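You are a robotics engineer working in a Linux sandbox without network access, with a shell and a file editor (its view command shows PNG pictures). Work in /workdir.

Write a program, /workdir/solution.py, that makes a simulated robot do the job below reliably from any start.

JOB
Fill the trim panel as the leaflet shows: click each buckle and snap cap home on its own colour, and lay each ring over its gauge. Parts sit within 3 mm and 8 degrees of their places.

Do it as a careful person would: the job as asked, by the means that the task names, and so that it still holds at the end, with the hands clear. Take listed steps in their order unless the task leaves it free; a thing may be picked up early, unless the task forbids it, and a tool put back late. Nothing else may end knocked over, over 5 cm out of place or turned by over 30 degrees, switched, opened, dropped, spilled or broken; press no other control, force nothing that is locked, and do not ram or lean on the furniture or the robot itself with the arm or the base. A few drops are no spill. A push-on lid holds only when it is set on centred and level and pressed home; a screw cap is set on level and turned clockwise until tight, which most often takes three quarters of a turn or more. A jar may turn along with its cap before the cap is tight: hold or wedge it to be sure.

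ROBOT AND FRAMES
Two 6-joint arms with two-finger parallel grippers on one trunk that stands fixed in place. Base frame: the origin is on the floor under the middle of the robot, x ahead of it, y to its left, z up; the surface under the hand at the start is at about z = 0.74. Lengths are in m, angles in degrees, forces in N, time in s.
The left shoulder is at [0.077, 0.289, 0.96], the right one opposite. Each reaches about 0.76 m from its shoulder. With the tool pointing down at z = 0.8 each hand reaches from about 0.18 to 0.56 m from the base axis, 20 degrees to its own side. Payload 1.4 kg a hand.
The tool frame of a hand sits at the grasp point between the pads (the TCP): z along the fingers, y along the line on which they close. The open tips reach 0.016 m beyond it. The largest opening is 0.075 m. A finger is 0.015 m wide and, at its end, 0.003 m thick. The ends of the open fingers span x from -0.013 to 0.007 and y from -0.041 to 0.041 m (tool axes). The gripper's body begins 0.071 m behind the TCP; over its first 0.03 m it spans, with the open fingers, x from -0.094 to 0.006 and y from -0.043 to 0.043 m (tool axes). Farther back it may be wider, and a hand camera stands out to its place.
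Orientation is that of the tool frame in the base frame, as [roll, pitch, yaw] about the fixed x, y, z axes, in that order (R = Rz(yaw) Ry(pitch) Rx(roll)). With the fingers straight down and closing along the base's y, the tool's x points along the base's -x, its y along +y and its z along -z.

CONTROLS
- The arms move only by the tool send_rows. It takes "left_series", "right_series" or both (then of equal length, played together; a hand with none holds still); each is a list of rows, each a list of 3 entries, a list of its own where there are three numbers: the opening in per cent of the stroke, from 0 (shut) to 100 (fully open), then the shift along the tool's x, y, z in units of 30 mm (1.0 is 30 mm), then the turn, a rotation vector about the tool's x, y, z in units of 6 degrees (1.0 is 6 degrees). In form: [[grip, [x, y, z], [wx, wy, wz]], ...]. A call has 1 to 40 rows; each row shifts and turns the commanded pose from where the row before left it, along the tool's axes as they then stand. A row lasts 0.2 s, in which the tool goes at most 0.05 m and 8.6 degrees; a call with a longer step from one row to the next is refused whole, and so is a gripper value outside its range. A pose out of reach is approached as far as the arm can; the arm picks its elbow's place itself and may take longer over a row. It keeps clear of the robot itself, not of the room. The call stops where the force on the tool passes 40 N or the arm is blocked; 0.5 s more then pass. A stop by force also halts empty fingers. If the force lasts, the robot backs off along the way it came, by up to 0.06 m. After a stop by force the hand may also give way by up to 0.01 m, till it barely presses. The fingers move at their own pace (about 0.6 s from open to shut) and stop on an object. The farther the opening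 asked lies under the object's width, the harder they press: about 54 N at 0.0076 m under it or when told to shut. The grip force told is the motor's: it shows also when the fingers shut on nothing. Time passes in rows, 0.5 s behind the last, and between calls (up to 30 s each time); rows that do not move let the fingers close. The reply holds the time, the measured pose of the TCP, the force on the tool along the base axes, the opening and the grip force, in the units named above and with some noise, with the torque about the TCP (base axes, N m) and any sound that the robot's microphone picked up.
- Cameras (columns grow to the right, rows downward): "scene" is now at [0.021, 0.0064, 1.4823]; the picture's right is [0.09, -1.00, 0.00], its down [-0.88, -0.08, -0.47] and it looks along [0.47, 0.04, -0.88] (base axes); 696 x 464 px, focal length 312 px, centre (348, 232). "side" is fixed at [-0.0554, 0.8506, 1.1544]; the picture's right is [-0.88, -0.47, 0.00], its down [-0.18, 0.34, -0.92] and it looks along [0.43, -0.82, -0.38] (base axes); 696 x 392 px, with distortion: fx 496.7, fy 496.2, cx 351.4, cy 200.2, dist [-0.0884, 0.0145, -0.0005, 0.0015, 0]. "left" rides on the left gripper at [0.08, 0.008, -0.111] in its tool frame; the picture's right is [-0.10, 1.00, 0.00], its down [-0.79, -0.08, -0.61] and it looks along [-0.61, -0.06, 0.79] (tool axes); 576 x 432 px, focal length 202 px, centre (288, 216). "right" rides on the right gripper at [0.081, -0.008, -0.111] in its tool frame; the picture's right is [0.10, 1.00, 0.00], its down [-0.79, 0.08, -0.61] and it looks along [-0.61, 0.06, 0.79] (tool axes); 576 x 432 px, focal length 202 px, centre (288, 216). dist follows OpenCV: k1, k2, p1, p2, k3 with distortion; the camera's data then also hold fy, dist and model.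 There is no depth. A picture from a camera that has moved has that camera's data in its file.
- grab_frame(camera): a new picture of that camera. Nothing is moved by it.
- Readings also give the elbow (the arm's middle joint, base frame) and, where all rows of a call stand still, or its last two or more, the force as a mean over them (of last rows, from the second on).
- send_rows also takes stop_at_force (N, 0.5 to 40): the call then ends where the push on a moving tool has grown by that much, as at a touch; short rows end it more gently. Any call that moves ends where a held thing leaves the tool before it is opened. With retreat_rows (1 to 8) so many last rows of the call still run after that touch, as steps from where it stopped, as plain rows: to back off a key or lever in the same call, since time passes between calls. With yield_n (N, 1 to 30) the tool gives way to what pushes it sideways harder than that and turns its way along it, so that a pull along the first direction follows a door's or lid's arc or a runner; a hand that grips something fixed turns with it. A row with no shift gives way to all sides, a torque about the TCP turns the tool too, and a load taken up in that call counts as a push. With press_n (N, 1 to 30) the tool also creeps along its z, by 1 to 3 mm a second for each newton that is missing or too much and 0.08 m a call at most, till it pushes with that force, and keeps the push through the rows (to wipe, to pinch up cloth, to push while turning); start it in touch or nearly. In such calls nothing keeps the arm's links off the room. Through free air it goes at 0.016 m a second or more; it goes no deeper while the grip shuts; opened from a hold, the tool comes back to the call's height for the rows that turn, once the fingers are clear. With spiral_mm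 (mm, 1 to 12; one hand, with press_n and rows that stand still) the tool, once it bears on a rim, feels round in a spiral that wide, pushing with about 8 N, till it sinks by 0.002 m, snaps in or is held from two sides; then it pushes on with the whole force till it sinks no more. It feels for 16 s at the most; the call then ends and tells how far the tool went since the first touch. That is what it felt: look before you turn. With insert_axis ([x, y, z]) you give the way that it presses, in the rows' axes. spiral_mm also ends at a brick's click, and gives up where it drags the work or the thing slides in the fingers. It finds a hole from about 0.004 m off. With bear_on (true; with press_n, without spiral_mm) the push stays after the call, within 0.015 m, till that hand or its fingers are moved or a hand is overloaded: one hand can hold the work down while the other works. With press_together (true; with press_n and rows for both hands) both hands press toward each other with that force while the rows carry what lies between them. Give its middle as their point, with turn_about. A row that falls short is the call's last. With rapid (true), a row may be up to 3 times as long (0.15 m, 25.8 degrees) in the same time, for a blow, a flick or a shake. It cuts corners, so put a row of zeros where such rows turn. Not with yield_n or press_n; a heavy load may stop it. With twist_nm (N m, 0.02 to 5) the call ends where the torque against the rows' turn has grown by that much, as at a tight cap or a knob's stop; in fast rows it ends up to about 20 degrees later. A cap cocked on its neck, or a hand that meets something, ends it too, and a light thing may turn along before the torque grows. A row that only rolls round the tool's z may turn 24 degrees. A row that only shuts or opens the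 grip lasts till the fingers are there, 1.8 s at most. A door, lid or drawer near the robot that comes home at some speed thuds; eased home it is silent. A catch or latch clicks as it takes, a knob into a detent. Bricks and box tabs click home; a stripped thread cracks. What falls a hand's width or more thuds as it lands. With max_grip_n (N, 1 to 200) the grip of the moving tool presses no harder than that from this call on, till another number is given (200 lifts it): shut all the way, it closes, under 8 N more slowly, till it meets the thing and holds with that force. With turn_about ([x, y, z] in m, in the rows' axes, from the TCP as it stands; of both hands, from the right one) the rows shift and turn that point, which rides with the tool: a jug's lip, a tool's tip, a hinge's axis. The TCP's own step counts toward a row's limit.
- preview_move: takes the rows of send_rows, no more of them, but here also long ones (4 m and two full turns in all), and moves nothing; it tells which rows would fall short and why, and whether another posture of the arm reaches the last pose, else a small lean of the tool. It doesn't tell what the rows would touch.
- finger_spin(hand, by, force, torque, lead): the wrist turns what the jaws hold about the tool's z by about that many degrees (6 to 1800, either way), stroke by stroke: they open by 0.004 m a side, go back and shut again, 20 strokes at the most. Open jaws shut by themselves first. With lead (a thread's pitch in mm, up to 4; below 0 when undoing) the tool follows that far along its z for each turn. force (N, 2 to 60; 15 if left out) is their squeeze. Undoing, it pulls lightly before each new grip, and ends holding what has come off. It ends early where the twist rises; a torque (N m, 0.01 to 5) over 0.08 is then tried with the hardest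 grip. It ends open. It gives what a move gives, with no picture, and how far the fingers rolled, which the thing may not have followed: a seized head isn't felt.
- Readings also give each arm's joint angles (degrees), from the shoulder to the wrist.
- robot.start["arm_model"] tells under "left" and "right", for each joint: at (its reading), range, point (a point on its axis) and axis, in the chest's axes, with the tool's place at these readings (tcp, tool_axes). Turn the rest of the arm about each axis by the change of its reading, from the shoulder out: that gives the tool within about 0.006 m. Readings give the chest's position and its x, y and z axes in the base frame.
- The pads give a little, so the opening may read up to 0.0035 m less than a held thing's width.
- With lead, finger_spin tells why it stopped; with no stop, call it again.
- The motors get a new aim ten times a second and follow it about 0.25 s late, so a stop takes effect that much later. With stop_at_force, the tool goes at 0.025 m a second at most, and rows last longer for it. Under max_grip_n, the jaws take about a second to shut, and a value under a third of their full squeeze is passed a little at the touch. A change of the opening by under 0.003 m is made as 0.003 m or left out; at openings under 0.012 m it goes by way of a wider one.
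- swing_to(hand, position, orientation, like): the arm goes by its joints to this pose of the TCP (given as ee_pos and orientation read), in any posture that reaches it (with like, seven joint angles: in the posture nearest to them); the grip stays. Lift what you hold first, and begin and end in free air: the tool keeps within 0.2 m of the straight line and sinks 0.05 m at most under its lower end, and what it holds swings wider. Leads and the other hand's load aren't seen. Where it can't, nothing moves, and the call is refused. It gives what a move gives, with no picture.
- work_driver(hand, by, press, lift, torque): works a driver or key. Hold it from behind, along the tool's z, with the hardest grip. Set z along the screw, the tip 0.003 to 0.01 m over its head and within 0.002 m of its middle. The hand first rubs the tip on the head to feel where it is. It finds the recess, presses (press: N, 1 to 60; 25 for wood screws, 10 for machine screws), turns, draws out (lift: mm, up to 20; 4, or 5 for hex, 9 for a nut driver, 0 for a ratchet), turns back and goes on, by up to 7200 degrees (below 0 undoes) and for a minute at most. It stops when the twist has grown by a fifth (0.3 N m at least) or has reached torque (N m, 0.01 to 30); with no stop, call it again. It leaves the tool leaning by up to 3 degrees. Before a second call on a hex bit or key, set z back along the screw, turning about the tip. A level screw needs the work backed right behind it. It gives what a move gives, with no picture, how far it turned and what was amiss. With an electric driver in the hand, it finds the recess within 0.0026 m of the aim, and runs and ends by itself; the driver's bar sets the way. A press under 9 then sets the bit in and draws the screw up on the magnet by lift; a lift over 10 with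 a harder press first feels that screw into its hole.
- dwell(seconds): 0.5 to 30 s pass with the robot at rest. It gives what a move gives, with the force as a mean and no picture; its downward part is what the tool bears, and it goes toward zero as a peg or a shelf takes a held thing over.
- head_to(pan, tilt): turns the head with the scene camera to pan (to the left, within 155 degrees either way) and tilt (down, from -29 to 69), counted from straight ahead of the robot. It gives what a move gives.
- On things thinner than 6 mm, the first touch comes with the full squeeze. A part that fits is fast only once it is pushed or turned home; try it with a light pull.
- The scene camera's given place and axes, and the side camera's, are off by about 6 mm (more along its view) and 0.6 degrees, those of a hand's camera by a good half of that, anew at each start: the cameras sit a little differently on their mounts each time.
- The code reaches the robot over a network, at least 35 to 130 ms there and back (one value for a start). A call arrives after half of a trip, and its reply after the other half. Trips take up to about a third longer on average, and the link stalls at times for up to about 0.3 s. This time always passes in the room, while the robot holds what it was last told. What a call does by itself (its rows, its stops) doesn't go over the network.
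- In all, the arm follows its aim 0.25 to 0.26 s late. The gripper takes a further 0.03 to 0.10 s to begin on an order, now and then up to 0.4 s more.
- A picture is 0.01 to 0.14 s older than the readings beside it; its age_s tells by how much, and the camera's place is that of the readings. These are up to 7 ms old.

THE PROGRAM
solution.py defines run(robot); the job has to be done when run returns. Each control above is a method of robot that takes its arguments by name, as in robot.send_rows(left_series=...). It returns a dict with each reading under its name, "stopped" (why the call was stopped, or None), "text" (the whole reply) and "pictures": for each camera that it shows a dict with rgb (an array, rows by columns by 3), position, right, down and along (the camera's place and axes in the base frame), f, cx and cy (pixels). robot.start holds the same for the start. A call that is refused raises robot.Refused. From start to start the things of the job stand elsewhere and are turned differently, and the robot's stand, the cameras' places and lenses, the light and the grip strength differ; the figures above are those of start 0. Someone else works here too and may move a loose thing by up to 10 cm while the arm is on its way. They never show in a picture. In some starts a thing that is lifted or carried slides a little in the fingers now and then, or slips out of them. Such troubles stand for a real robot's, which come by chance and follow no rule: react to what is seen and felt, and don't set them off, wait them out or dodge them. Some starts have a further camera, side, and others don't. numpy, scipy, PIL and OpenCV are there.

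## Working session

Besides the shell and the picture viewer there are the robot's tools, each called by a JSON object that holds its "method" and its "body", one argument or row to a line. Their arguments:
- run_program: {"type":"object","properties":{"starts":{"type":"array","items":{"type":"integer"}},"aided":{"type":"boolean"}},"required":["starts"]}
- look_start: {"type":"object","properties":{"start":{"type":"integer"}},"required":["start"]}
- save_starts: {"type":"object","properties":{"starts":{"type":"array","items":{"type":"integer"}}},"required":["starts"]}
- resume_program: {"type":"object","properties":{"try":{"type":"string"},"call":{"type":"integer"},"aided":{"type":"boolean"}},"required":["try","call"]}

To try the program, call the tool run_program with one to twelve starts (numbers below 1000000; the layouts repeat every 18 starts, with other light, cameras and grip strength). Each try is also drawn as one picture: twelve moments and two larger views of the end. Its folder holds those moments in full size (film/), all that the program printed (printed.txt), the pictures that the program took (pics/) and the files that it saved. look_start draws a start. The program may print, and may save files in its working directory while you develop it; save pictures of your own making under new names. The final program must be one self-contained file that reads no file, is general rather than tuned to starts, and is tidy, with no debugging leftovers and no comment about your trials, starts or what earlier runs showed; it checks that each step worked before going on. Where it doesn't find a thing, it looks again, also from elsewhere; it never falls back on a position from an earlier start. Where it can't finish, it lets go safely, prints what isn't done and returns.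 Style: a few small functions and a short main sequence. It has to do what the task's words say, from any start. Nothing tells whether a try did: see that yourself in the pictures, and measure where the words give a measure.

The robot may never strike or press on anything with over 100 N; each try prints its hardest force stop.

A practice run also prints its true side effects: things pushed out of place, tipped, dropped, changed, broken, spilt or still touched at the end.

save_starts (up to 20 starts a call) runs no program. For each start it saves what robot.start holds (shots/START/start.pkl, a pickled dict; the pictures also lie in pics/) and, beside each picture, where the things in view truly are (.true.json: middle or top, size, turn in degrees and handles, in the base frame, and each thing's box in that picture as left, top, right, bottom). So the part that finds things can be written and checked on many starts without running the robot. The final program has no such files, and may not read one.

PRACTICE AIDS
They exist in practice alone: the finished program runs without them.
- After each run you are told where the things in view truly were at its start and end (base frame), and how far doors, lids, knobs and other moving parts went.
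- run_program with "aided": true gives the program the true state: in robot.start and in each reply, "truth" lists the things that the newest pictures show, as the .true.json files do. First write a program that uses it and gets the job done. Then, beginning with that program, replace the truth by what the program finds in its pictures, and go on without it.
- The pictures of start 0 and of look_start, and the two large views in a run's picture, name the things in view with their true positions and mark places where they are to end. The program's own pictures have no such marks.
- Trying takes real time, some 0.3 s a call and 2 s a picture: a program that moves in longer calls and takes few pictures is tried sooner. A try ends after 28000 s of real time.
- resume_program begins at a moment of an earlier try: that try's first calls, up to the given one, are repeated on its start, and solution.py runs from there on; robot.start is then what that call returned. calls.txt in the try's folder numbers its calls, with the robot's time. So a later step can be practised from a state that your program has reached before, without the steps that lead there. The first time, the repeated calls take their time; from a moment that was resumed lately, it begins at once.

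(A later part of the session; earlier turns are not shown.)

View /workdir/v/m0.png

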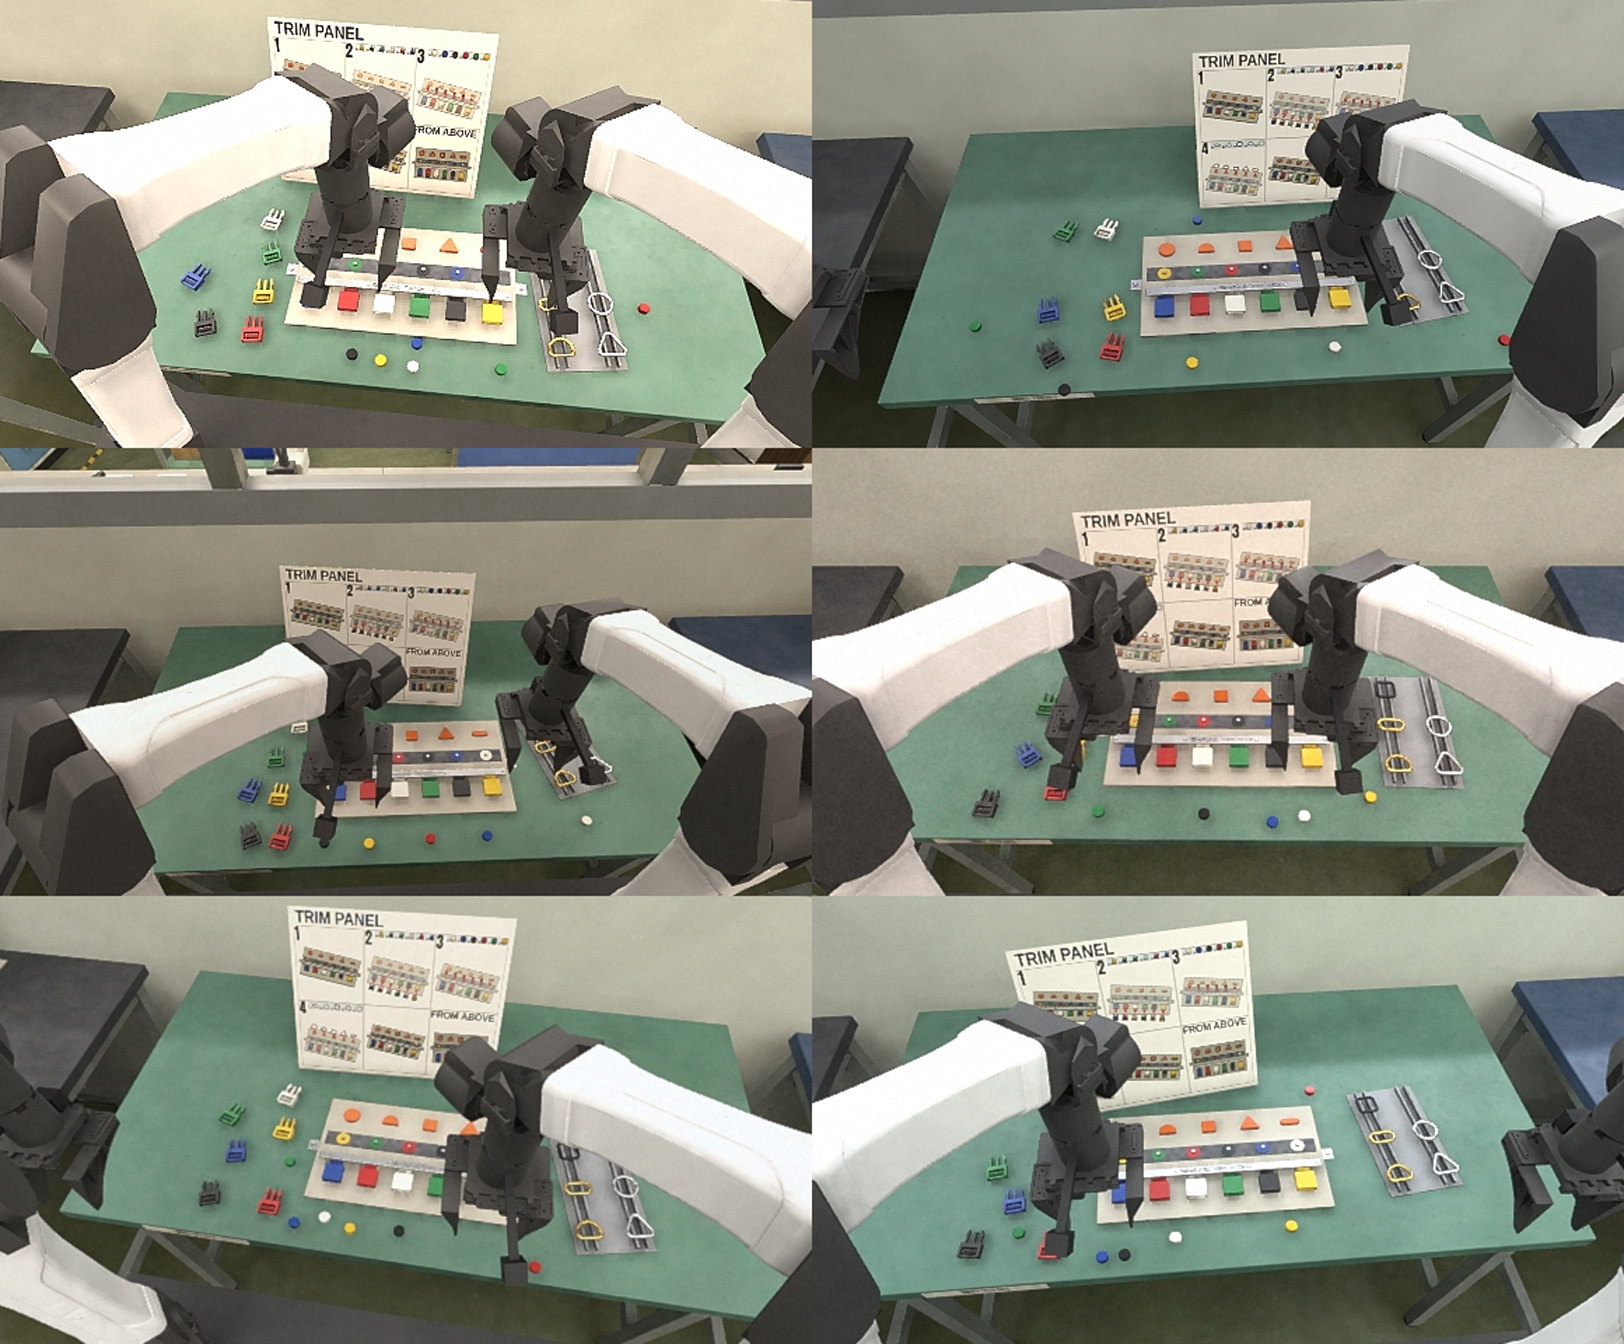

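View /workdir/v/a.png

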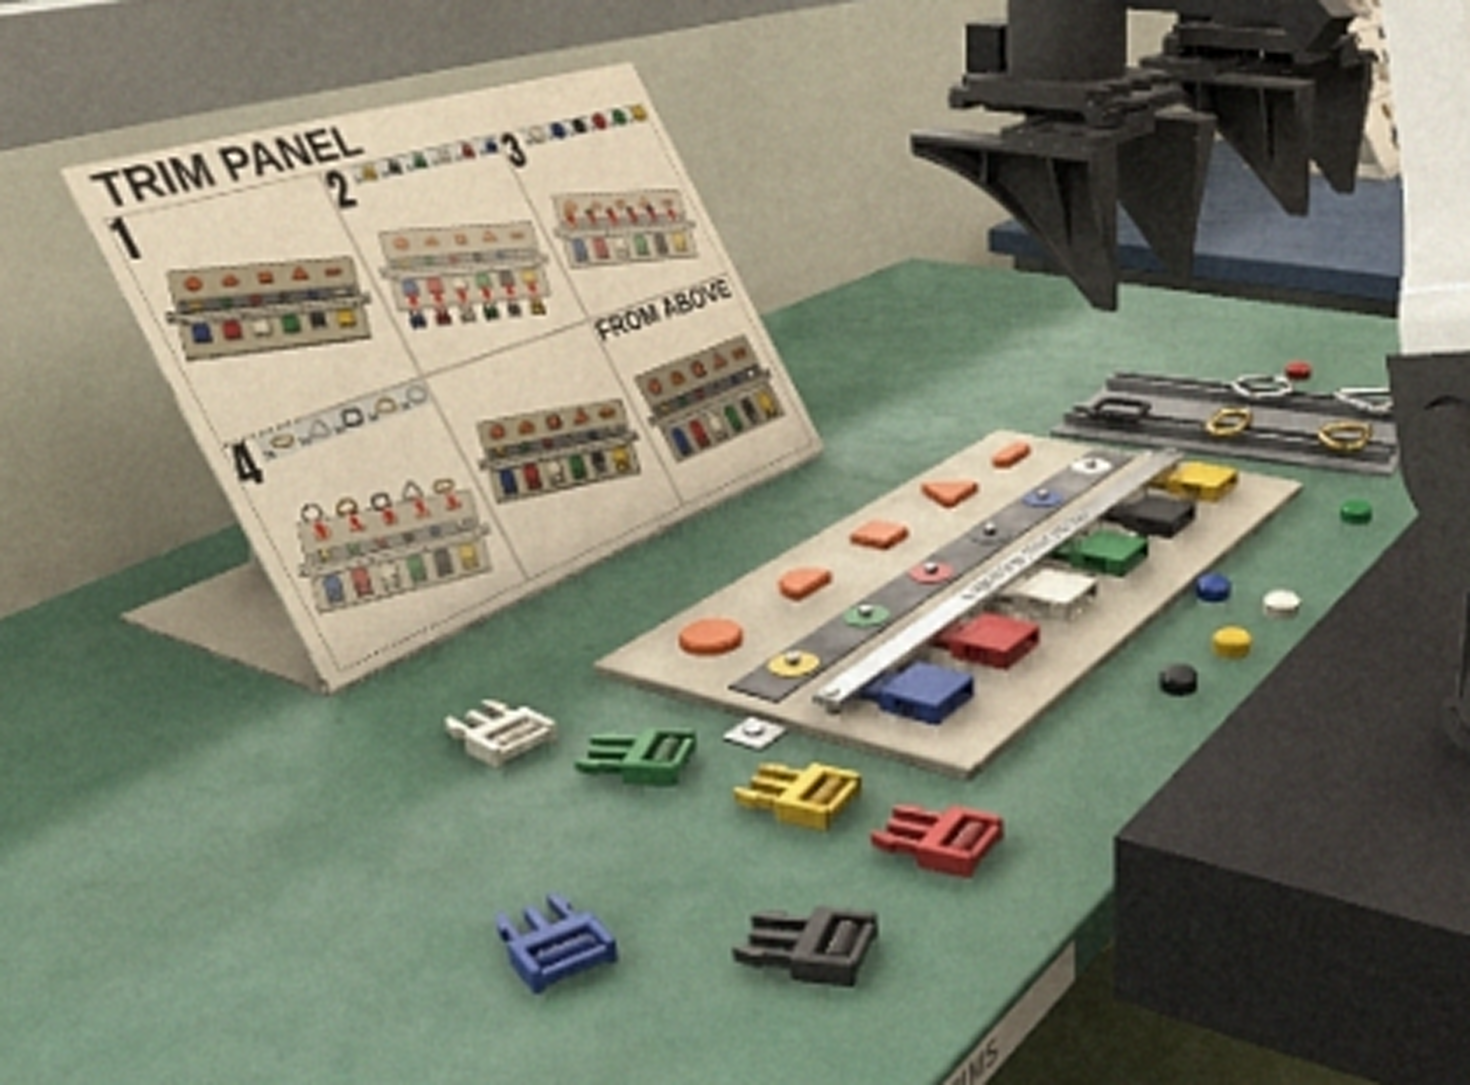

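View /workdir/v/m1.png

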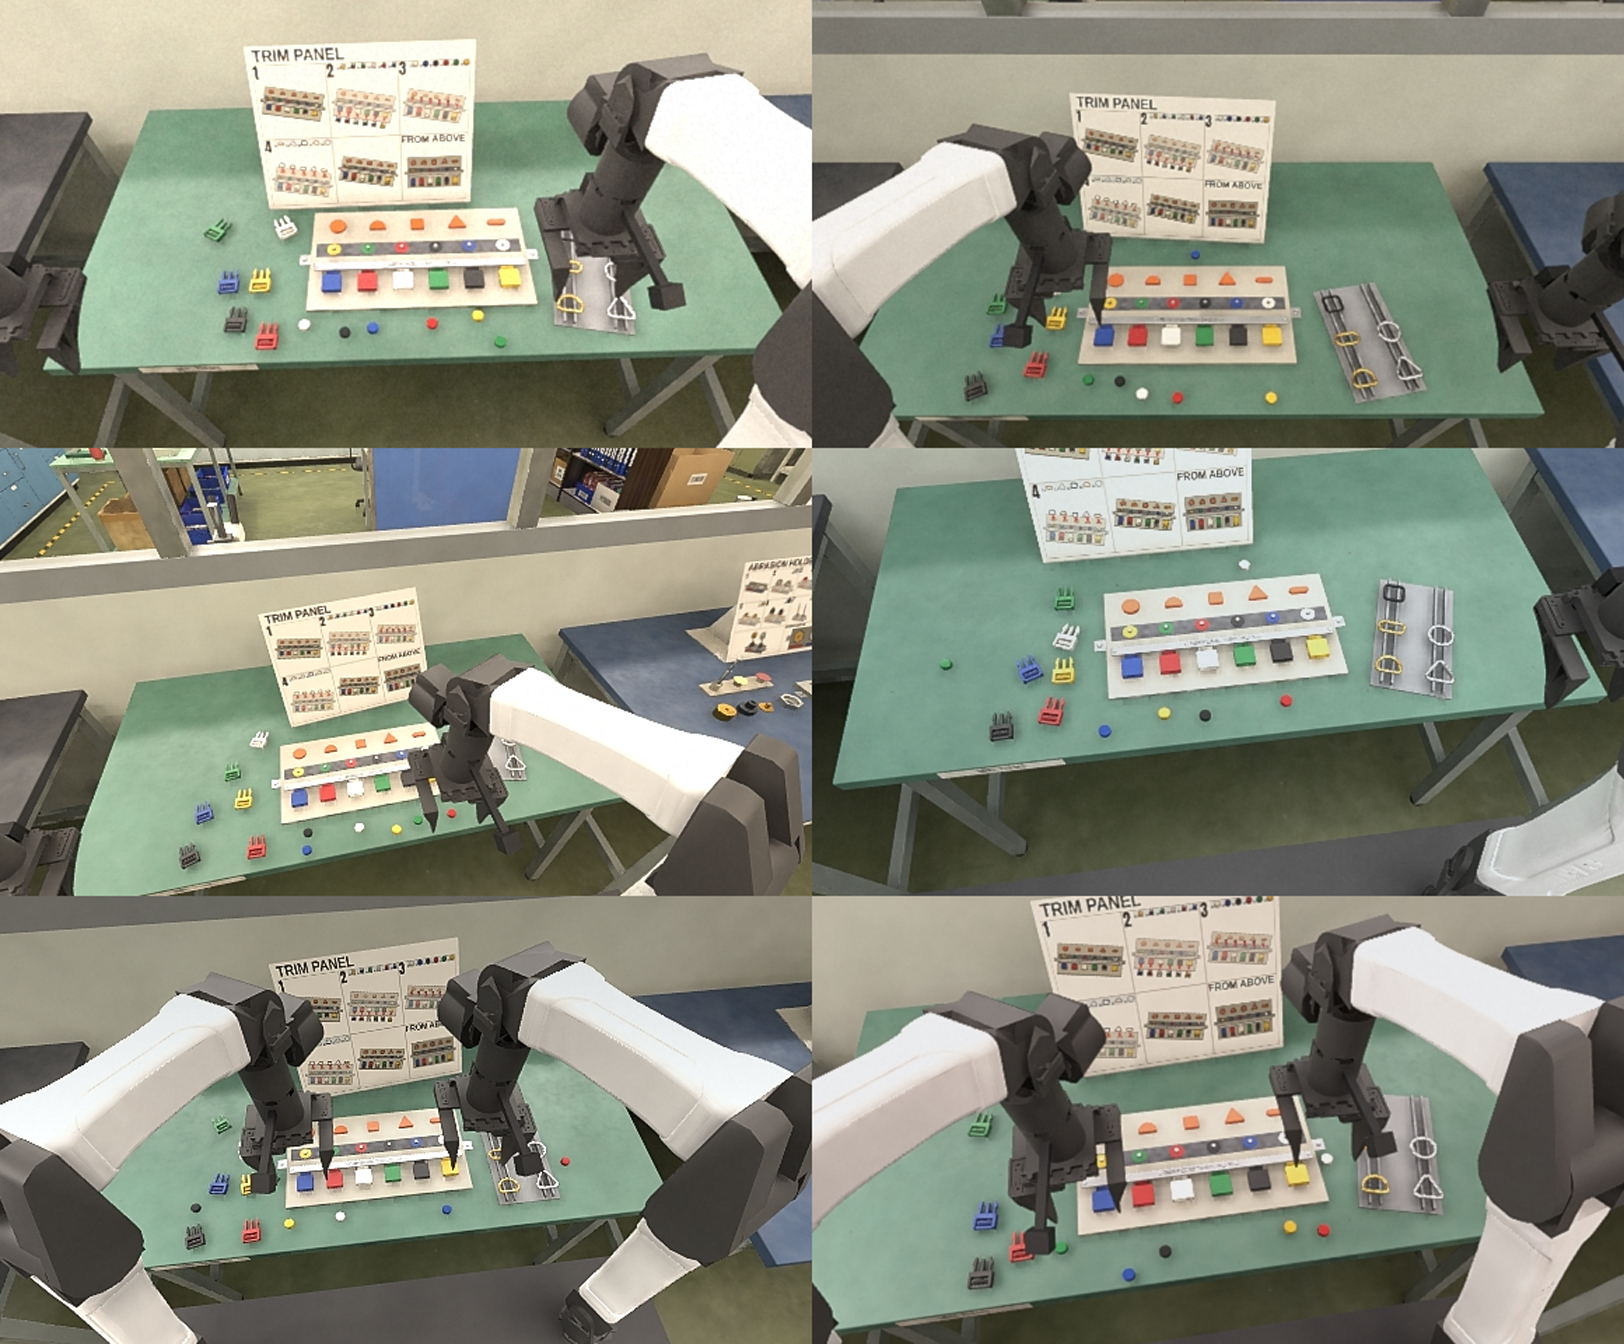

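View /workdir/v/m2.png

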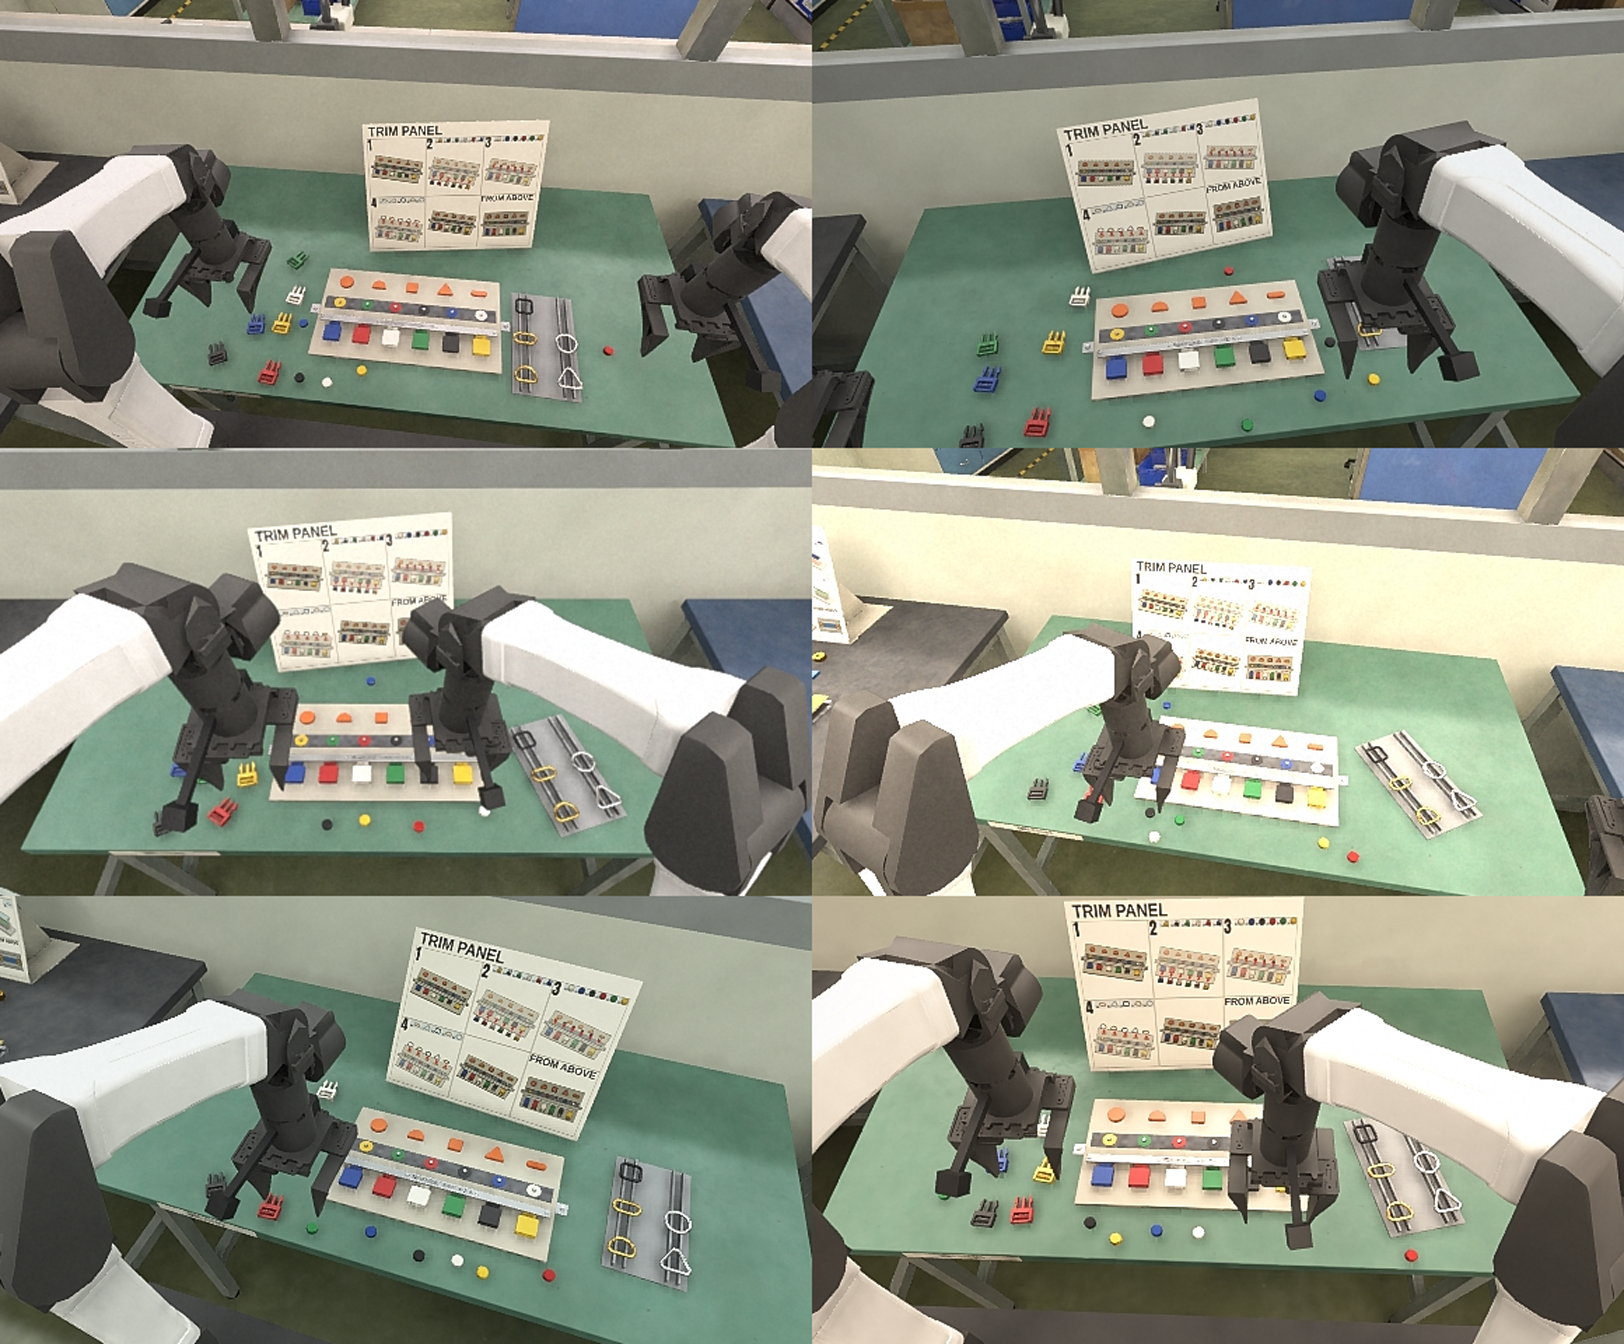

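```bash
cd /workdir; python3 -c "
import json,glob,pickle
for i in range(18):
    d={}
    for f in glob.glob(f'shots/{i}/pics/*.true.json'):
        for t in json.load(open(f))['things']:
            d[(t['name'],tuple(t['centre']))]=t
    s=pickle.load(open(f'shots/{i}/start.pkl','rb'))
    print(i, list(s['pictures']), s['left_ee_pos'], s['right_ee_pos'], s['chest position'], round(s['pictures']['left']['f']),round(s['pictures']['scene']['f']))
    print('  B',' '.join('(%.2f %.2f %d)'%(k[1][0],k[1][1],d[k]['yaw']+90) for k in sorted(d) if 'buck' in k[0]))
    print('  C',' '.join('(%.2f %.2f)'%(k[1][0],k[1][1]) for k in sorted(d) if 'cap' in k[0]))
    print('  R',' '.join('(%.2f %.2f %.3f %d)'%(k[1][0],k[1][1],k[1][2],d[k]['yaw']+90) for k in sorted(d) if 'square' in k[0] or 'trian' in k[0]), set(k[0] for k in d if not any(w in k[0] for w in ('ring','cap','buck'))))
"
```

```text
0 ['scene', 'right', 'left', 'side'] [0.312, 0.1121, 0.9592] [0.3083, -0.1208, 0.959] [0.0001, -0.0001, 0.96] 202 312
  B (0.31 0.31 7) (0.32 0.40 19) (0.39 0.31 8) (0.41 0.45 -23) (0.48 0.32 24) (0.56 0.33 -10)
  C (0.28 0.08) (0.28 -0.13) (0.28 0.13) (0.31 0.02) (0.42 -0.40)
  R (0.49 -0.21 0.757 7) (0.34 -0.32 0.757 7) set()
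1 ['scene', 'right', 'left', 'side'] [0.2701, 0.4482, 0.9965] [0.3445, -0.1909, 0.9586] [-0.0, 0.0, 0.9601] 202 333
  B (0.41 0.27 33) (0.41 0.16 -14) (0.49 0.16 20) (0.50 0.28 11) (0.69 0.18 -23) (0.69 0.27 -27)
  C (0.33 0.24) (0.37 0.02) (0.38 -0.55) (0.47 0.41) (0.70 -0.01)
  R (0.63 -0.36 0.757 9) (0.48 -0.47 0.757 9) set()
2 ['scene', 'right', 'left', 'side'] [0.2666, 0.0598, 0.9596] [0.3191, -0.2321, 0.9576] [0.0001, 0.0, 0.9601] 202 276
  B (0.29 0.22 -14) (0.30 0.29 23) (0.39 0.24 -6) (0.40 0.30 -19) (0.48 0.26 4) (0.57 0.21 5)
  C (0.27 0.05) (0.28 0.14) (0.28 -0.07) (0.28 -0.19) (0.49 0.19)
  R (0.56 -0.33 0.757 15) (0.42 -0.46 0.757 15) set()
3 ['scene', 'right', 'left', 'side'] [0.3046, 0.1406, 0.9583] [0.3091, -0.1216, 0.9593] [0.0, -0.0001, 0.9601] 202 329
  B (0.34 0.41 -5) (0.38 0.29 -2) (0.44 0.36 38) (0.46 0.27 -2) (0.56 0.34 -4) (0.57 0.27 -10)
  C (0.31 -0.09) (0.33 0.03) (0.33 0.21) (0.36 -0.26) (0.63 -0.22)
  R (0.58 -0.33 0.757 -2) (0.42 -0.41 0.757 -2) set()
4 ['scene', 'right', 'left', 'side'] [0.2209, 0.5095, 0.9579] [0.2642, -0.0582, 0.9593] [0.0001, -0.0001, 0.96] 202 322
  B (0.36 0.32 -1) (0.36 0.43 18) (0.46 0.42 14) (0.52 0.34 -3) (0.54 0.45 -18) (0.61 0.35 -13)
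  C (0.31 -0.17) (0.32 0.26) (0.33 0.16) (0.34 0.07) (0.45 0.31)
  R (0.55 -0.22 0.757 12) (0.41 -0.34 0.757 12) set()
5 ['scene', 'right', 'left', 'side'] [0.3178, 0.1093, 0.9584] [0.267, -0.4599, 0.9563] [0.0, -0.0, 0.9603] 202 345
  B (0.40 0.23 -4) (0.41 0.37 -7) (0.49 0.31 7) (0.50 0.23 -4) (0.56 0.35 7) (0.60 0.22 -27)
  C (0.36 0.15) (0.37 0.11) (0.40 -0.18) (0.42 0.29) (0.70 -0.27)
  R (0.65 -0.37 0.757 6) (0.50 -0.47 0.757 6) set()
6 ['scene', 'right', 'left', 'side'] [0.2818, 0.4285, 0.9557] [0.3471, -0.2419, 0.9903] [0.0, -0.0, 0.9602] 202 340
  B (0.43 0.22 0) (0.47 0.28 -3) (0.55 0.25 3) (0.55 0.31 3) (0.68 0.35 -30) (0.68 0.22 28)
  C (0.40 -0.18) (0.43 0.09) (0.44 0.04) (0.45 -0.07) (0.46 -0.15)
  R (0.63 -0.35 0.757 -11) (0.46 -0.40 0.757 -11) set()
7 ['scene', 'right', 'left', 'side'] [0.3393, 0.2046, 0.98] [0.2801, -0.4347, 0.9541] [0.0001, 0.0001, 0.96] 202 302
  B (0.34 0.44 25) (0.38 0.34 -5) (0.44 0.42 3) (0.48 0.32 -3) (0.52 0.45 3) (0.56 0.35 18)
  C (0.31 -0.10) (0.31 0.07) (0.34 0.17) (0.35 0.23) (0.65 0.04)
  R (0.51 -0.25 0.757 11) (0.36 -0.36 0.757 11) set()
8 ['scene', 'right', 'left', 'side'] [0.2797, 0.4397, 0.9548] [0.2852, -0.1721, 0.9878] [-0.0, 0.0, 0.96] 202 262
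  B (0.43 0.21 -2) (0.45 0.35 20) (0.55 0.33 15) (0.56 0.24 -2) (0.66 0.28 7) (0.75 0.21 -20)
  C (0.40 0.11) (0.41 -0.09) (0.42 -0.23) (0.42 -0.15) (0.45 0.10)
  R (0.70 -0.38 0.757 -13) (0.52 -0.42 0.757 -13) set()
9 ['scene', 'right', 'left', 'side'] [0.265, 0.4592, 1.0102] [0.2603, -0.4673, 0.9917] [-0.0001, -0.0, 0.96] 202 359
  B (0.45 0.29 2) (0.47 0.20 -15) (0.55 0.18 -3) (0.56 0.25 22) (0.62 0.18 -22) (0.71 0.18 -3)
  C (0.42 0.12) (0.43 -0.05) (0.44 -0.19) (0.44 0.02) (0.59 0.39)
  R (0.64 -0.44 0.757 -20) (0.46 -0.47 0.757 -20) set()
10 ['scene', 'right', 'left', 'side'] [0.3114, 0.1128, 0.9953] [0.2939, -0.1567, 1.0151] [0.0, -0.0001, 0.96] 202 260
  B (0.34 0.28 3) (0.34 0.40 14) (0.45 0.29 9) (0.46 0.36 -10) (0.55 0.31 14) (0.63 0.38 30)
  C (0.33 -0.14) (0.34 0.20) (0.40 0.41) (0.42 -0.44) (0.46 0.24)
  R (0.54 -0.29 0.757 0) (0.38 -0.38 0.757 0) set()
11 ['scene', 'right', 'left', 'side'] [0.311, 0.1128, 0.958] [0.3405, -0.1983, 0.9587] [-0.0, -0.0, 0.9599] 202 359
  B (0.34 0.31 -4) (0.37 0.25 2) (0.44 0.31 -6) (0.53 0.25 3) (0.61 0.23 12) (0.63 0.33 -13)
  C (0.30 0.08) (0.33 -0.24) (0.33 0.02) (0.34 -0.18) (0.36 0.19)
  R (0.55 -0.39 0.757 -15) (0.37 -0.43 0.757 -15) set()
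12 ['scene', 'right', 'left', 'side'] [0.3175, 0.3483, 0.9581] [0.3065, -0.3772, 0.9564] [0.0001, 0.0, 0.9601] 202 266
  B (0.28 0.33 -7) (0.31 0.46 28) (0.39 0.40 9) (0.40 0.34 -3) (0.47 0.32 -8) (0.58 0.35 -32)
  C (0.27 0.26) (0.30 0.14) (0.40 0.29) (0.41 -0.39) (0.50 0.51)
  R (0.49 -0.21 0.757 -2) (0.33 -0.29 0.757 -2) set()
13 ['scene', 'right', 'left', 'side'] [0.288, 0.4183, 0.9561] [0.3182, -0.2325, 1.0223] [0.0001, 0.0, 0.9602] 202 342
  B (0.43 0.35 3) (0.45 0.25 -10) (0.55 0.35 -11) (0.61 0.23 -10) (0.63 0.36 5) (0.72 0.19 -10)
  C (0.40 -0.10) (0.43 -0.24) (0.46 -0.34) (0.55 -0.29) (0.76 -0.12)
  R (0.72 -0.37 0.757 -1) (0.56 -0.46 0.757 -1) set()
14 ['scene', 'right', 'left', 'side'] [0.2752, 0.1942, 1.0191] [0.3232, -0.0829, 0.9583] [-0.0002, 0.0001, 0.9601] 202 302
  B (0.34 0.45 25) (0.35 0.34 -31) (0.43 0.31 12) (0.44 0.39 5) (0.46 0.45 2) (0.61 0.32 11)
  C (0.33 -0.03) (0.33 0.14) (0.34 0.07) (0.54 0.32) (0.68 0.08)
  R (0.51 -0.25 0.757 18) (0.39 -0.38 0.757 18) set()
15 ['scene', 'right', 'left', 'side'] [0.3469, 0.1885, 0.9578] [0.2787, -0.4346, 1.0038] [0.0, -0.0001, 0.9599] 202 305
  B (0.47 0.46 10) (0.47 0.34 7) (0.55 0.34 -3) (0.55 0.39 0) (0.67 0.34 3) (0.72 0.42 -26)
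  C (0.42 -0.19) (0.44 -0.13) (0.44 0.15) (0.45 0.22) (0.75 0.26)
  R (0.67 -0.24 0.757 32) (0.58 -0.40 0.757 32) set()
16 ['scene', 'right', 'left', 'side'] [0.297, 0.2607, 0.9574] [0.2967, -0.4071, 0.9869] [-0.0001, -0.0001, 0.9601] 202 344
  B (0.38 0.38 5) (0.39 0.50 30) (0.51 0.47 -6) (0.53 0.40 5) (0.61 0.46 -25) (0.69 0.40 3)
  C (0.36 0.29) (0.37 0.10) (0.38 -0.01) (0.39 0.19) (0.41 -0.12)
  R (0.66 -0.23 0.757 -2) (0.49 -0.32 0.757 -2) set()
17 ['scene', 'right', 'left', 'side'] [0.3081, 0.2471, 0.9839] [0.2659, -0.0603, 0.9587] [0.0001, 0.0, 0.96] 202 335
  B (0.35 0.41 -5) (0.36 0.35 6) (0.45 0.32 -10) (0.46 0.42 4) (0.54 0.34 2) (0.65 0.35 -28)
  C (0.30 -0.32) (0.31 0.18) (0.33 0.11) (0.34 0.23) (0.39 0.49)
  R (0.54 -0.27 0.757 14) (0.41 -0.39 0.757 14) set()
```

```bash
cd /workdir; cat > lib0.py <<'EOF'
import numpy as np, pickle, time
from scipy.spatial.transform import Rotation as Rot
DOWN = np.diag([-1.0, 1.0, -1.0])
def Rz(a): return Rot.from_euler('z', a, degrees=True).as_matrix()
def Ry(a): return Rot.from_euler('y', a, degrees=True).as_matrix()
class Arm:
    def __init__(s, robot, side):
        s.robot, s.side, s.r, s.grip = robot, side, robot.start, 100
    def pose(s):
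        return np.array(s.r[s.side+'_ee_pos']), Rot.from_euler('xyz', s.r[s.side+'_orientation'], degrees=True).as_matrix()
    def rows(s, p, R, step=0.04, turn=7.5):
        p0, R0 = s.pose()
        w = Rot.from_matrix(R0.T @ R).as_rotvec()
        n = max(1, int(np.ceil(max(np.linalg.norm(p-p0)/step, np.degrees(np.linalg.norm(w))/turn))))
        out = []
        for i in range(n):
            Ri = R0 @ Rot.from_rotvec(w*i/n).as_matrix()
            out.append([s.grip, (Ri.T @ (p-p0)/n/0.03).tolist(), (np.degrees(w)/n/6).tolist()])
        return out
    def send(s, rows, **k):
        s.r = s.robot.send_rows(**{s.side+'_series': rows}, **k)
        return s.r
    def move(s, p, R, step=0.04, **k):
        return s.send(s.rows(np.array(p, float), R, step), **k)
def save(name, obj):
    pickle.dump(obj, open(name, 'wb'))
EOF
cat > solution.py <<'EOF'
from lib0 import *
import os
def run(robot):
    print(os.getcwd(), [a for a in dir(robot) if not a.startswith('_')])
    L, Rr = Arm(robot,'left'), Arm(robot,'right')
    log=[]
    t=time.time()
    r=Rr.move([0.28,-0.42,0.96],DOWN); print(time.time()-t, r['text'], list(r), list(r['pictures']))
    L.r=r
    for p,yaw,pit in [([0.42,0.05,0.92],0,0),([0.42,0.05,0.92],0,0),([0.42,0.05,0.92],0,0),([0.50,0.05,0.88],0,0),([0.50,0.15,0.82],0,0),([0.42,0.15,0.80],0,0),([0.42,0.05,0.80],0,0),([0.42,-0.05,0.80],0,0),([0.50,-0.05,0.80],0,0),([0.50,0.05,0.80],0,0),([0.50,0.15,0.80],0,0),([0.34,0.15,0.79],0,0),([0.34,0.05,0.79],0,0),([0.34,0.33,0.80],0,0)]:
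        t=time.time()
        r=L.move(p,Rz(yaw)@Ry(pit)@DOWN); t1=time.time()
        g=robot.grab_frame(camera='left')
        print(p, r['left_ee_pos'], r['left_orientation'], r['left_wrist_force'], r['stopped'], r['time_s'], round(t1-t,2), round(time.time()-t1,2), list(r['pictures']))
        log.append(g)
    print(g['text'], list(g))
    save('log.pkl',log)
EOF
```

```text
(no output)
```

{"method": "run_program", "body": {
  "starts": [0],
  "aided": true
}}

```text
start 0: the program crashed; ended at 0 s after 0 calls; force stops 0; side effects: none; picture: runs/003_start0/film.png
truly, at the start (base frame, m): round ring middle [0.421, -0.311, 0.757], turned -83.0 degrees; d-shaped ring middle [0.328, -0.234, 0.757], turned -83.0 degrees; square ring middle [0.492, -0.214, 0.757], turned -83.0 degrees; triangle ring middle [0.343, -0.321, 0.757], turned -83.0 degrees; oval ring middle [0.41, -0.224, 0.757], turned -83.0 degrees; buckle tongue middle [0.41, 0.45, 0.746], turned -113.0 degrees; buckle tongue middle [0.313, 0.313, 0.746], turned -83.0 degrees; buckle tongue middle [0.557, 0.334, 0.746], turned -100.0 degrees; buckle tongue middle [0.479, 0.321, 0.746], turned -66.0 degrees; buckle tongue middle [0.317, 0.404, 0.746], turned -71.0 degrees; buckle tongue middle [0.39, 0.312, 0.746], turned -82.0 degrees; snap cap middle [0.276, 0.076, 0.745], turned -66.0 degrees; snap cap middle [0.281, -0.132, 0.745], turned 90.0 degrees; snap cap middle [0.425, -0.396, 0.745], turned 27.0 degrees; snap cap middle [0.283, 0.128, 0.745], turned 146.0 degrees; snap cap middle [0.314, 0.016, 0.745], turned 164.0 degrees
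truly, at the end (base frame, m): round ring middle [0.421, -0.311, 0.757], turned -83.0 degrees; d-shaped ring middle [0.328, -0.234, 0.757], turned -83.0 degrees; square ring middle [0.492, -0.214, 0.757], turned -83.0 degrees; triangle ring middle [0.343, -0.321, 0.757], turned -83.0 degrees; oval ring middle [0.41, -0.224, 0.757], turned -83.0 degrees; buckle tongue middle [0.41, 0.45, 0.746], turned -113.0 degrees; buckle tongue middle [0.313, 0.313, 0.746], turned -83.0 degrees; buckle tongue middle [0.557, 0.334, 0.746], turned -100.0 degrees; buckle tongue middle [0.479, 0.321, 0.746], turned -66.0 degrees; buckle tongue middle [0.317, 0.404, 0.746], turned -71.0 degrees; buckle tongue middle [0.39, 0.312, 0.746], turned -82.0 degrees; snap cap middle [0.276, 0.076, 0.745], turned -66.0 degrees; snap cap middle [0.281, -0.132, 0.745], turned 90.0 degrees; snap cap middle [0.425, -0.396, 0.745], turned 27.0 degrees; snap cap middle [0.283, 0.128, 0.745], turned 146.0 degrees; snap cap middle [0.314, 0.016, 0.745], turned 164.0 degrees
Traceback (most recent call last):
  File "solution.py", line 1, in <module>
    from lib0 import *
ModuleNotFoundError: No module named 'lib0'
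```

```bash
cd /workdir; tail -n +2 solution.py > e1.py; cat lib0.py e1.py > solution.py; ls runs/003_start0
```

```text
film
film.png
pics
printed.txt
solution.py
```

{"method": "run_program", "body": {
  "starts": [0],
  "aided": true
}}

```text
start 0: the program ran to its end; ended at 20 s after 29 calls; force stops 0; side effects: none; picture: runs/004_start0/film.png
truly, at the start (base frame, m): round ring middle [0.421, -0.311, 0.757], turned -83.0 degrees; d-shaped ring middle [0.328, -0.234, 0.757], turned -83.0 degrees; square ring middle [0.492, -0.214, 0.757], turned -83.0 degrees; triangle ring middle [0.343, -0.321, 0.757], turned -83.0 degrees; oval ring middle [0.41, -0.224, 0.757], turned -83.0 degrees; buckle tongue middle [0.41, 0.45, 0.746], turned -113.0 degrees; buckle tongue middle [0.313, 0.313, 0.746], turned -83.0 degrees; buckle tongue middle [0.557, 0.334, 0.746], turned -100.0 degrees; buckle tongue middle [0.479, 0.321, 0.746], turned -66.0 degrees; buckle tongue middle [0.317, 0.404, 0.746], turned -71.0 degrees; buckle tongue middle [0.39, 0.312, 0.746], turned -82.0 degrees; snap cap middle [0.276, 0.076, 0.745], turned -66.0 degrees; snap cap middle [0.281, -0.132, 0.745], turned 90.0 degrees; snap cap middle [0.425, -0.396, 0.745], turned 27.0 degrees; snap cap middle [0.283, 0.128, 0.745], turned 146.0 degrees; snap cap middle [0.314, 0.016, 0.745], turned 164.0 degrees
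truly, at the end (base frame, m): round ring middle [0.421, -0.311, 0.757], turned -83.0 degrees; d-shaped ring middle [0.328, -0.234, 0.757], turned -83.0 degrees; square ring middle [0.492, -0.214, 0.757], turned -83.0 degrees; triangle ring middle [0.343, -0.321, 0.757], turned -83.0 degrees; oval ring middle [0.41, -0.224, 0.757], turned -83.0 degrees; buckle tongue middle [0.41, 0.45, 0.746], turned -113.0 degrees; buckle tongue middle [0.313, 0.313, 0.746], turned -83.0 degrees; buckle tongue middle [0.557, 0.334, 0.746], turned -100.0 degrees; buckle tongue middle [0.479, 0.321, 0.746], turned -66.0 degrees; buckle tongue middle [0.317, 0.404, 0.746], turned -71.0 degrees; buckle tongue middle [0.39, 0.312, 0.746], turned -82.0 degrees; snap cap middle [0.276, 0.076, 0.745], turned -66.0 degrees; snap cap middle [0.281, -0.132, 0.745], turned 90.0 degrees; snap cap middle [0.425, -0.396, 0.745], turned 27.0 degrees; snap cap middle [0.283, 0.128, 0.745], turned 146.0 degrees; snap cap middle [0.314, 0.016, 0.745], turned 164.0 degrees
1429, 0.248, 1.2121]
right_ee_pos: [0.2748, -0.415, 0.959]
right_orientation: [179.8, -0.7, 178.1]
right_wrist_force: [-4.7, 2.0, -2.0]
right_wrist_torque: [0.06, -0.01, -0.07]
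right_width: 0.075
right_gripper_force: 0.1
right_joint angles: [-24.2, 3.4, 0.0, 106.0, 71.3, 90.1, -22.3]
right_elbow: [0.0918, -0.315, 1.2239]
right joints allow a turn about the tool's z of: [150.0, -90.0]
chest position: [0.0001, -0.0001, 0.96]
chest axes: [[1.0, 0.0, 0.0], [0.0, 1.0, 0.0], [0.0, 0.0, 1.0]]
head pan, tilt: [5.4, 61.8] ['stopped', 'text', 'time_s', 'left_ee_pos', 'left_orientation', 'left_wrist_force', 'left_wrist_torque', 'left_width', 'left_gripper_force', 'left_joint angles', 'left_elbow', 'right_ee_pos', 'right_orientation', 'right_wrist_force', 'right_wrist_torque', 'right_width', 'right_gripper_force', 'right_joint angles', 'right_elbow', "right joints allow a turn about the tool's z of", 'chest position', 'chest axes', 'head pan, tilt', 'truth', 'pictures'] []
[0.42, 0.05, 0.92] [0.4211, 0.0434, 0.9228] [-178.5, 1.1, 179.5] [-10.4, 6.9, -3.4] None 3.6 0.61 0.53 []
[0.42, 0.05, 0.92] [0.4187, 0.0499, 0.925] [-179.9, 0.2, 179.7] [-6.6, 3.3, -0.5] None 4.6 0.37 0.42 []
[0.42, 0.05, 0.92] [0.4187, 0.0516, 0.9239] [179.9, -0.1, 179.9] [-4.9, 1.7, -0.1] None 5.4 0.33 0.53 []
[0.5, 0.05, 0.88] [0.4385, 0.0524, 0.9039] [179.5, -0.6, -178.8] [-11.3, 5.5, -2.6] None 6.2 0.33 0.39 []
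[0.5, 0.15, 0.82] [0.4971, 0.1536, 0.8267] [179.4, -0.8, -178.8] [-3.8, 2.0, 0.5] None 7.6 0.56 0.49 []
[0.42, 0.15, 0.8] [0.4142, 0.1597, 0.7862] [178.8, -2.9, 178.0] [7.3, -2.0, -2.1] None 8.8 0.49 0.44 []
[0.42, 0.05, 0.8] [0.4329, 0.0433, 0.8157] [-177.2, 4.9, 179.0] [-7.6, 5.1, 0.9] None 10.0 0.49 0.47 []
[0.42, -0.05, 0.8] [0.4253, -0.044, 0.7958] [-179.5, 1.1, -179.5] [-5.0, 4.1, 1.2] None 11.2 0.49 0.68 []
[0.5, -0.05, 0.8] [0.4183, -0.0385, 0.7975] [179.1, -0.5, -179.0] [-5.1, 3.6, 1.6] None 12.1 0.31 0.38 []
[0.5, 0.05, 0.8] [0.4473, -0.008, 0.7992] [179.6, 0.1, -177.5] [-2.4, 3.1, 1.7] None 13.1 0.42 0.41 []
[0.5, 0.15, 0.8] [0.4938, 0.1497, 0.7783] [178.8, -3.3, -179.7] [10.0, -3.6, -1.8] None 14.7 0.63 0.41 []
[0.34, 0.15, 0.79] [0.3421, 0.1565, 0.7959] [180.0, 0.2, 178.0] [6.3, -3.4, -1.6] None 16.3 0.65 0.55 []
[0.34, 0.05, 0.79] [0.3431, 0.0466, 0.7975] [-178.0, 2.9, 178.7] [-5.0, 4.1, 0.4] None 17.5 0.5 0.42 []
[0.34, 0.33, 0.8] [0.3301, 0.3295, 0.7983] [178.9, -2.0, -176.1] [4.0, 1.4, -2.7] None 19.7 0.91 0.52 []
taken ['stopped', 'text', 'taken', 'truth', 'pictures']
```

```bash
cd /workdir; ls runs/004_start0 runs/004_start0/pics | head -60; cat runs/004_start0/calls.txt | cut -c1-250 | head -30; python3 -c "
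import cv2,numpy as np,glob
fs=sorted(glob.glob('runs/004_start0/pics/*left.png'))
ims=[cv2.imread(f) for f in fs][-12:]
m=np.vstack([np.hstack(ims[j:j+3]) for j in (0,3,6,9)])
cv2.imwrite('v/a.png',m)
"
```

```text
runs/004_start0:
calls.txt
film
film.png
log.pkl
pics
printed.txt
solution.py

runs/004_start0/pics:
000_left.json
000_left.png
000_right.json
000_right.png
000_scene.json
000_scene.png
000_side.json
000_side.png
003_left.json
003_left.png
005_left.json
005_left.png
008_left.json
008_left.png
010_left.json
010_left.png
012_left.json
012_left.png
014_left.json
014_left.png
016_left.json
016_left.png
019_left.json
019_left.png
021_left.json
021_left.png
023_left.json
023_left.png
025_left.json
025_left.png
028_left.json
028_left.png
030_left.json
030_left.png
032_left.json
032_left.png
1 2.2 s send_rows
2 3.6 s send_rows
3 3.7 s grab_frame
4 4.6 s send_rows
5 4.6 s grab_frame
6 5.4 s send_rows
7 5.4 s grab_frame
8 6.2 s send_rows
9 6.2 s grab_frame
10 7.6 s send_rows
11 7.7 s grab_frame
12 8.8 s send_rows
13 8.9 s grab_frame
14 10.0 s send_rows
15 10.1 s grab_frame
16 11.2 s send_rows
17 11.3 s grab_frame
18 12.1 s send_rows
19 12.1 s grab_frame
20 13.1 s send_rows
21 13.1 s grab_frame
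22 14.7 s send_rows
23 14.7 s grab_frame
24 16.3 s send_rows
25 16.4 s grab_frame
26 17.5 s send_rows
27 17.6 s grab_frame
28 19.7 s send_rows
29 19.8 s grab_frame
```

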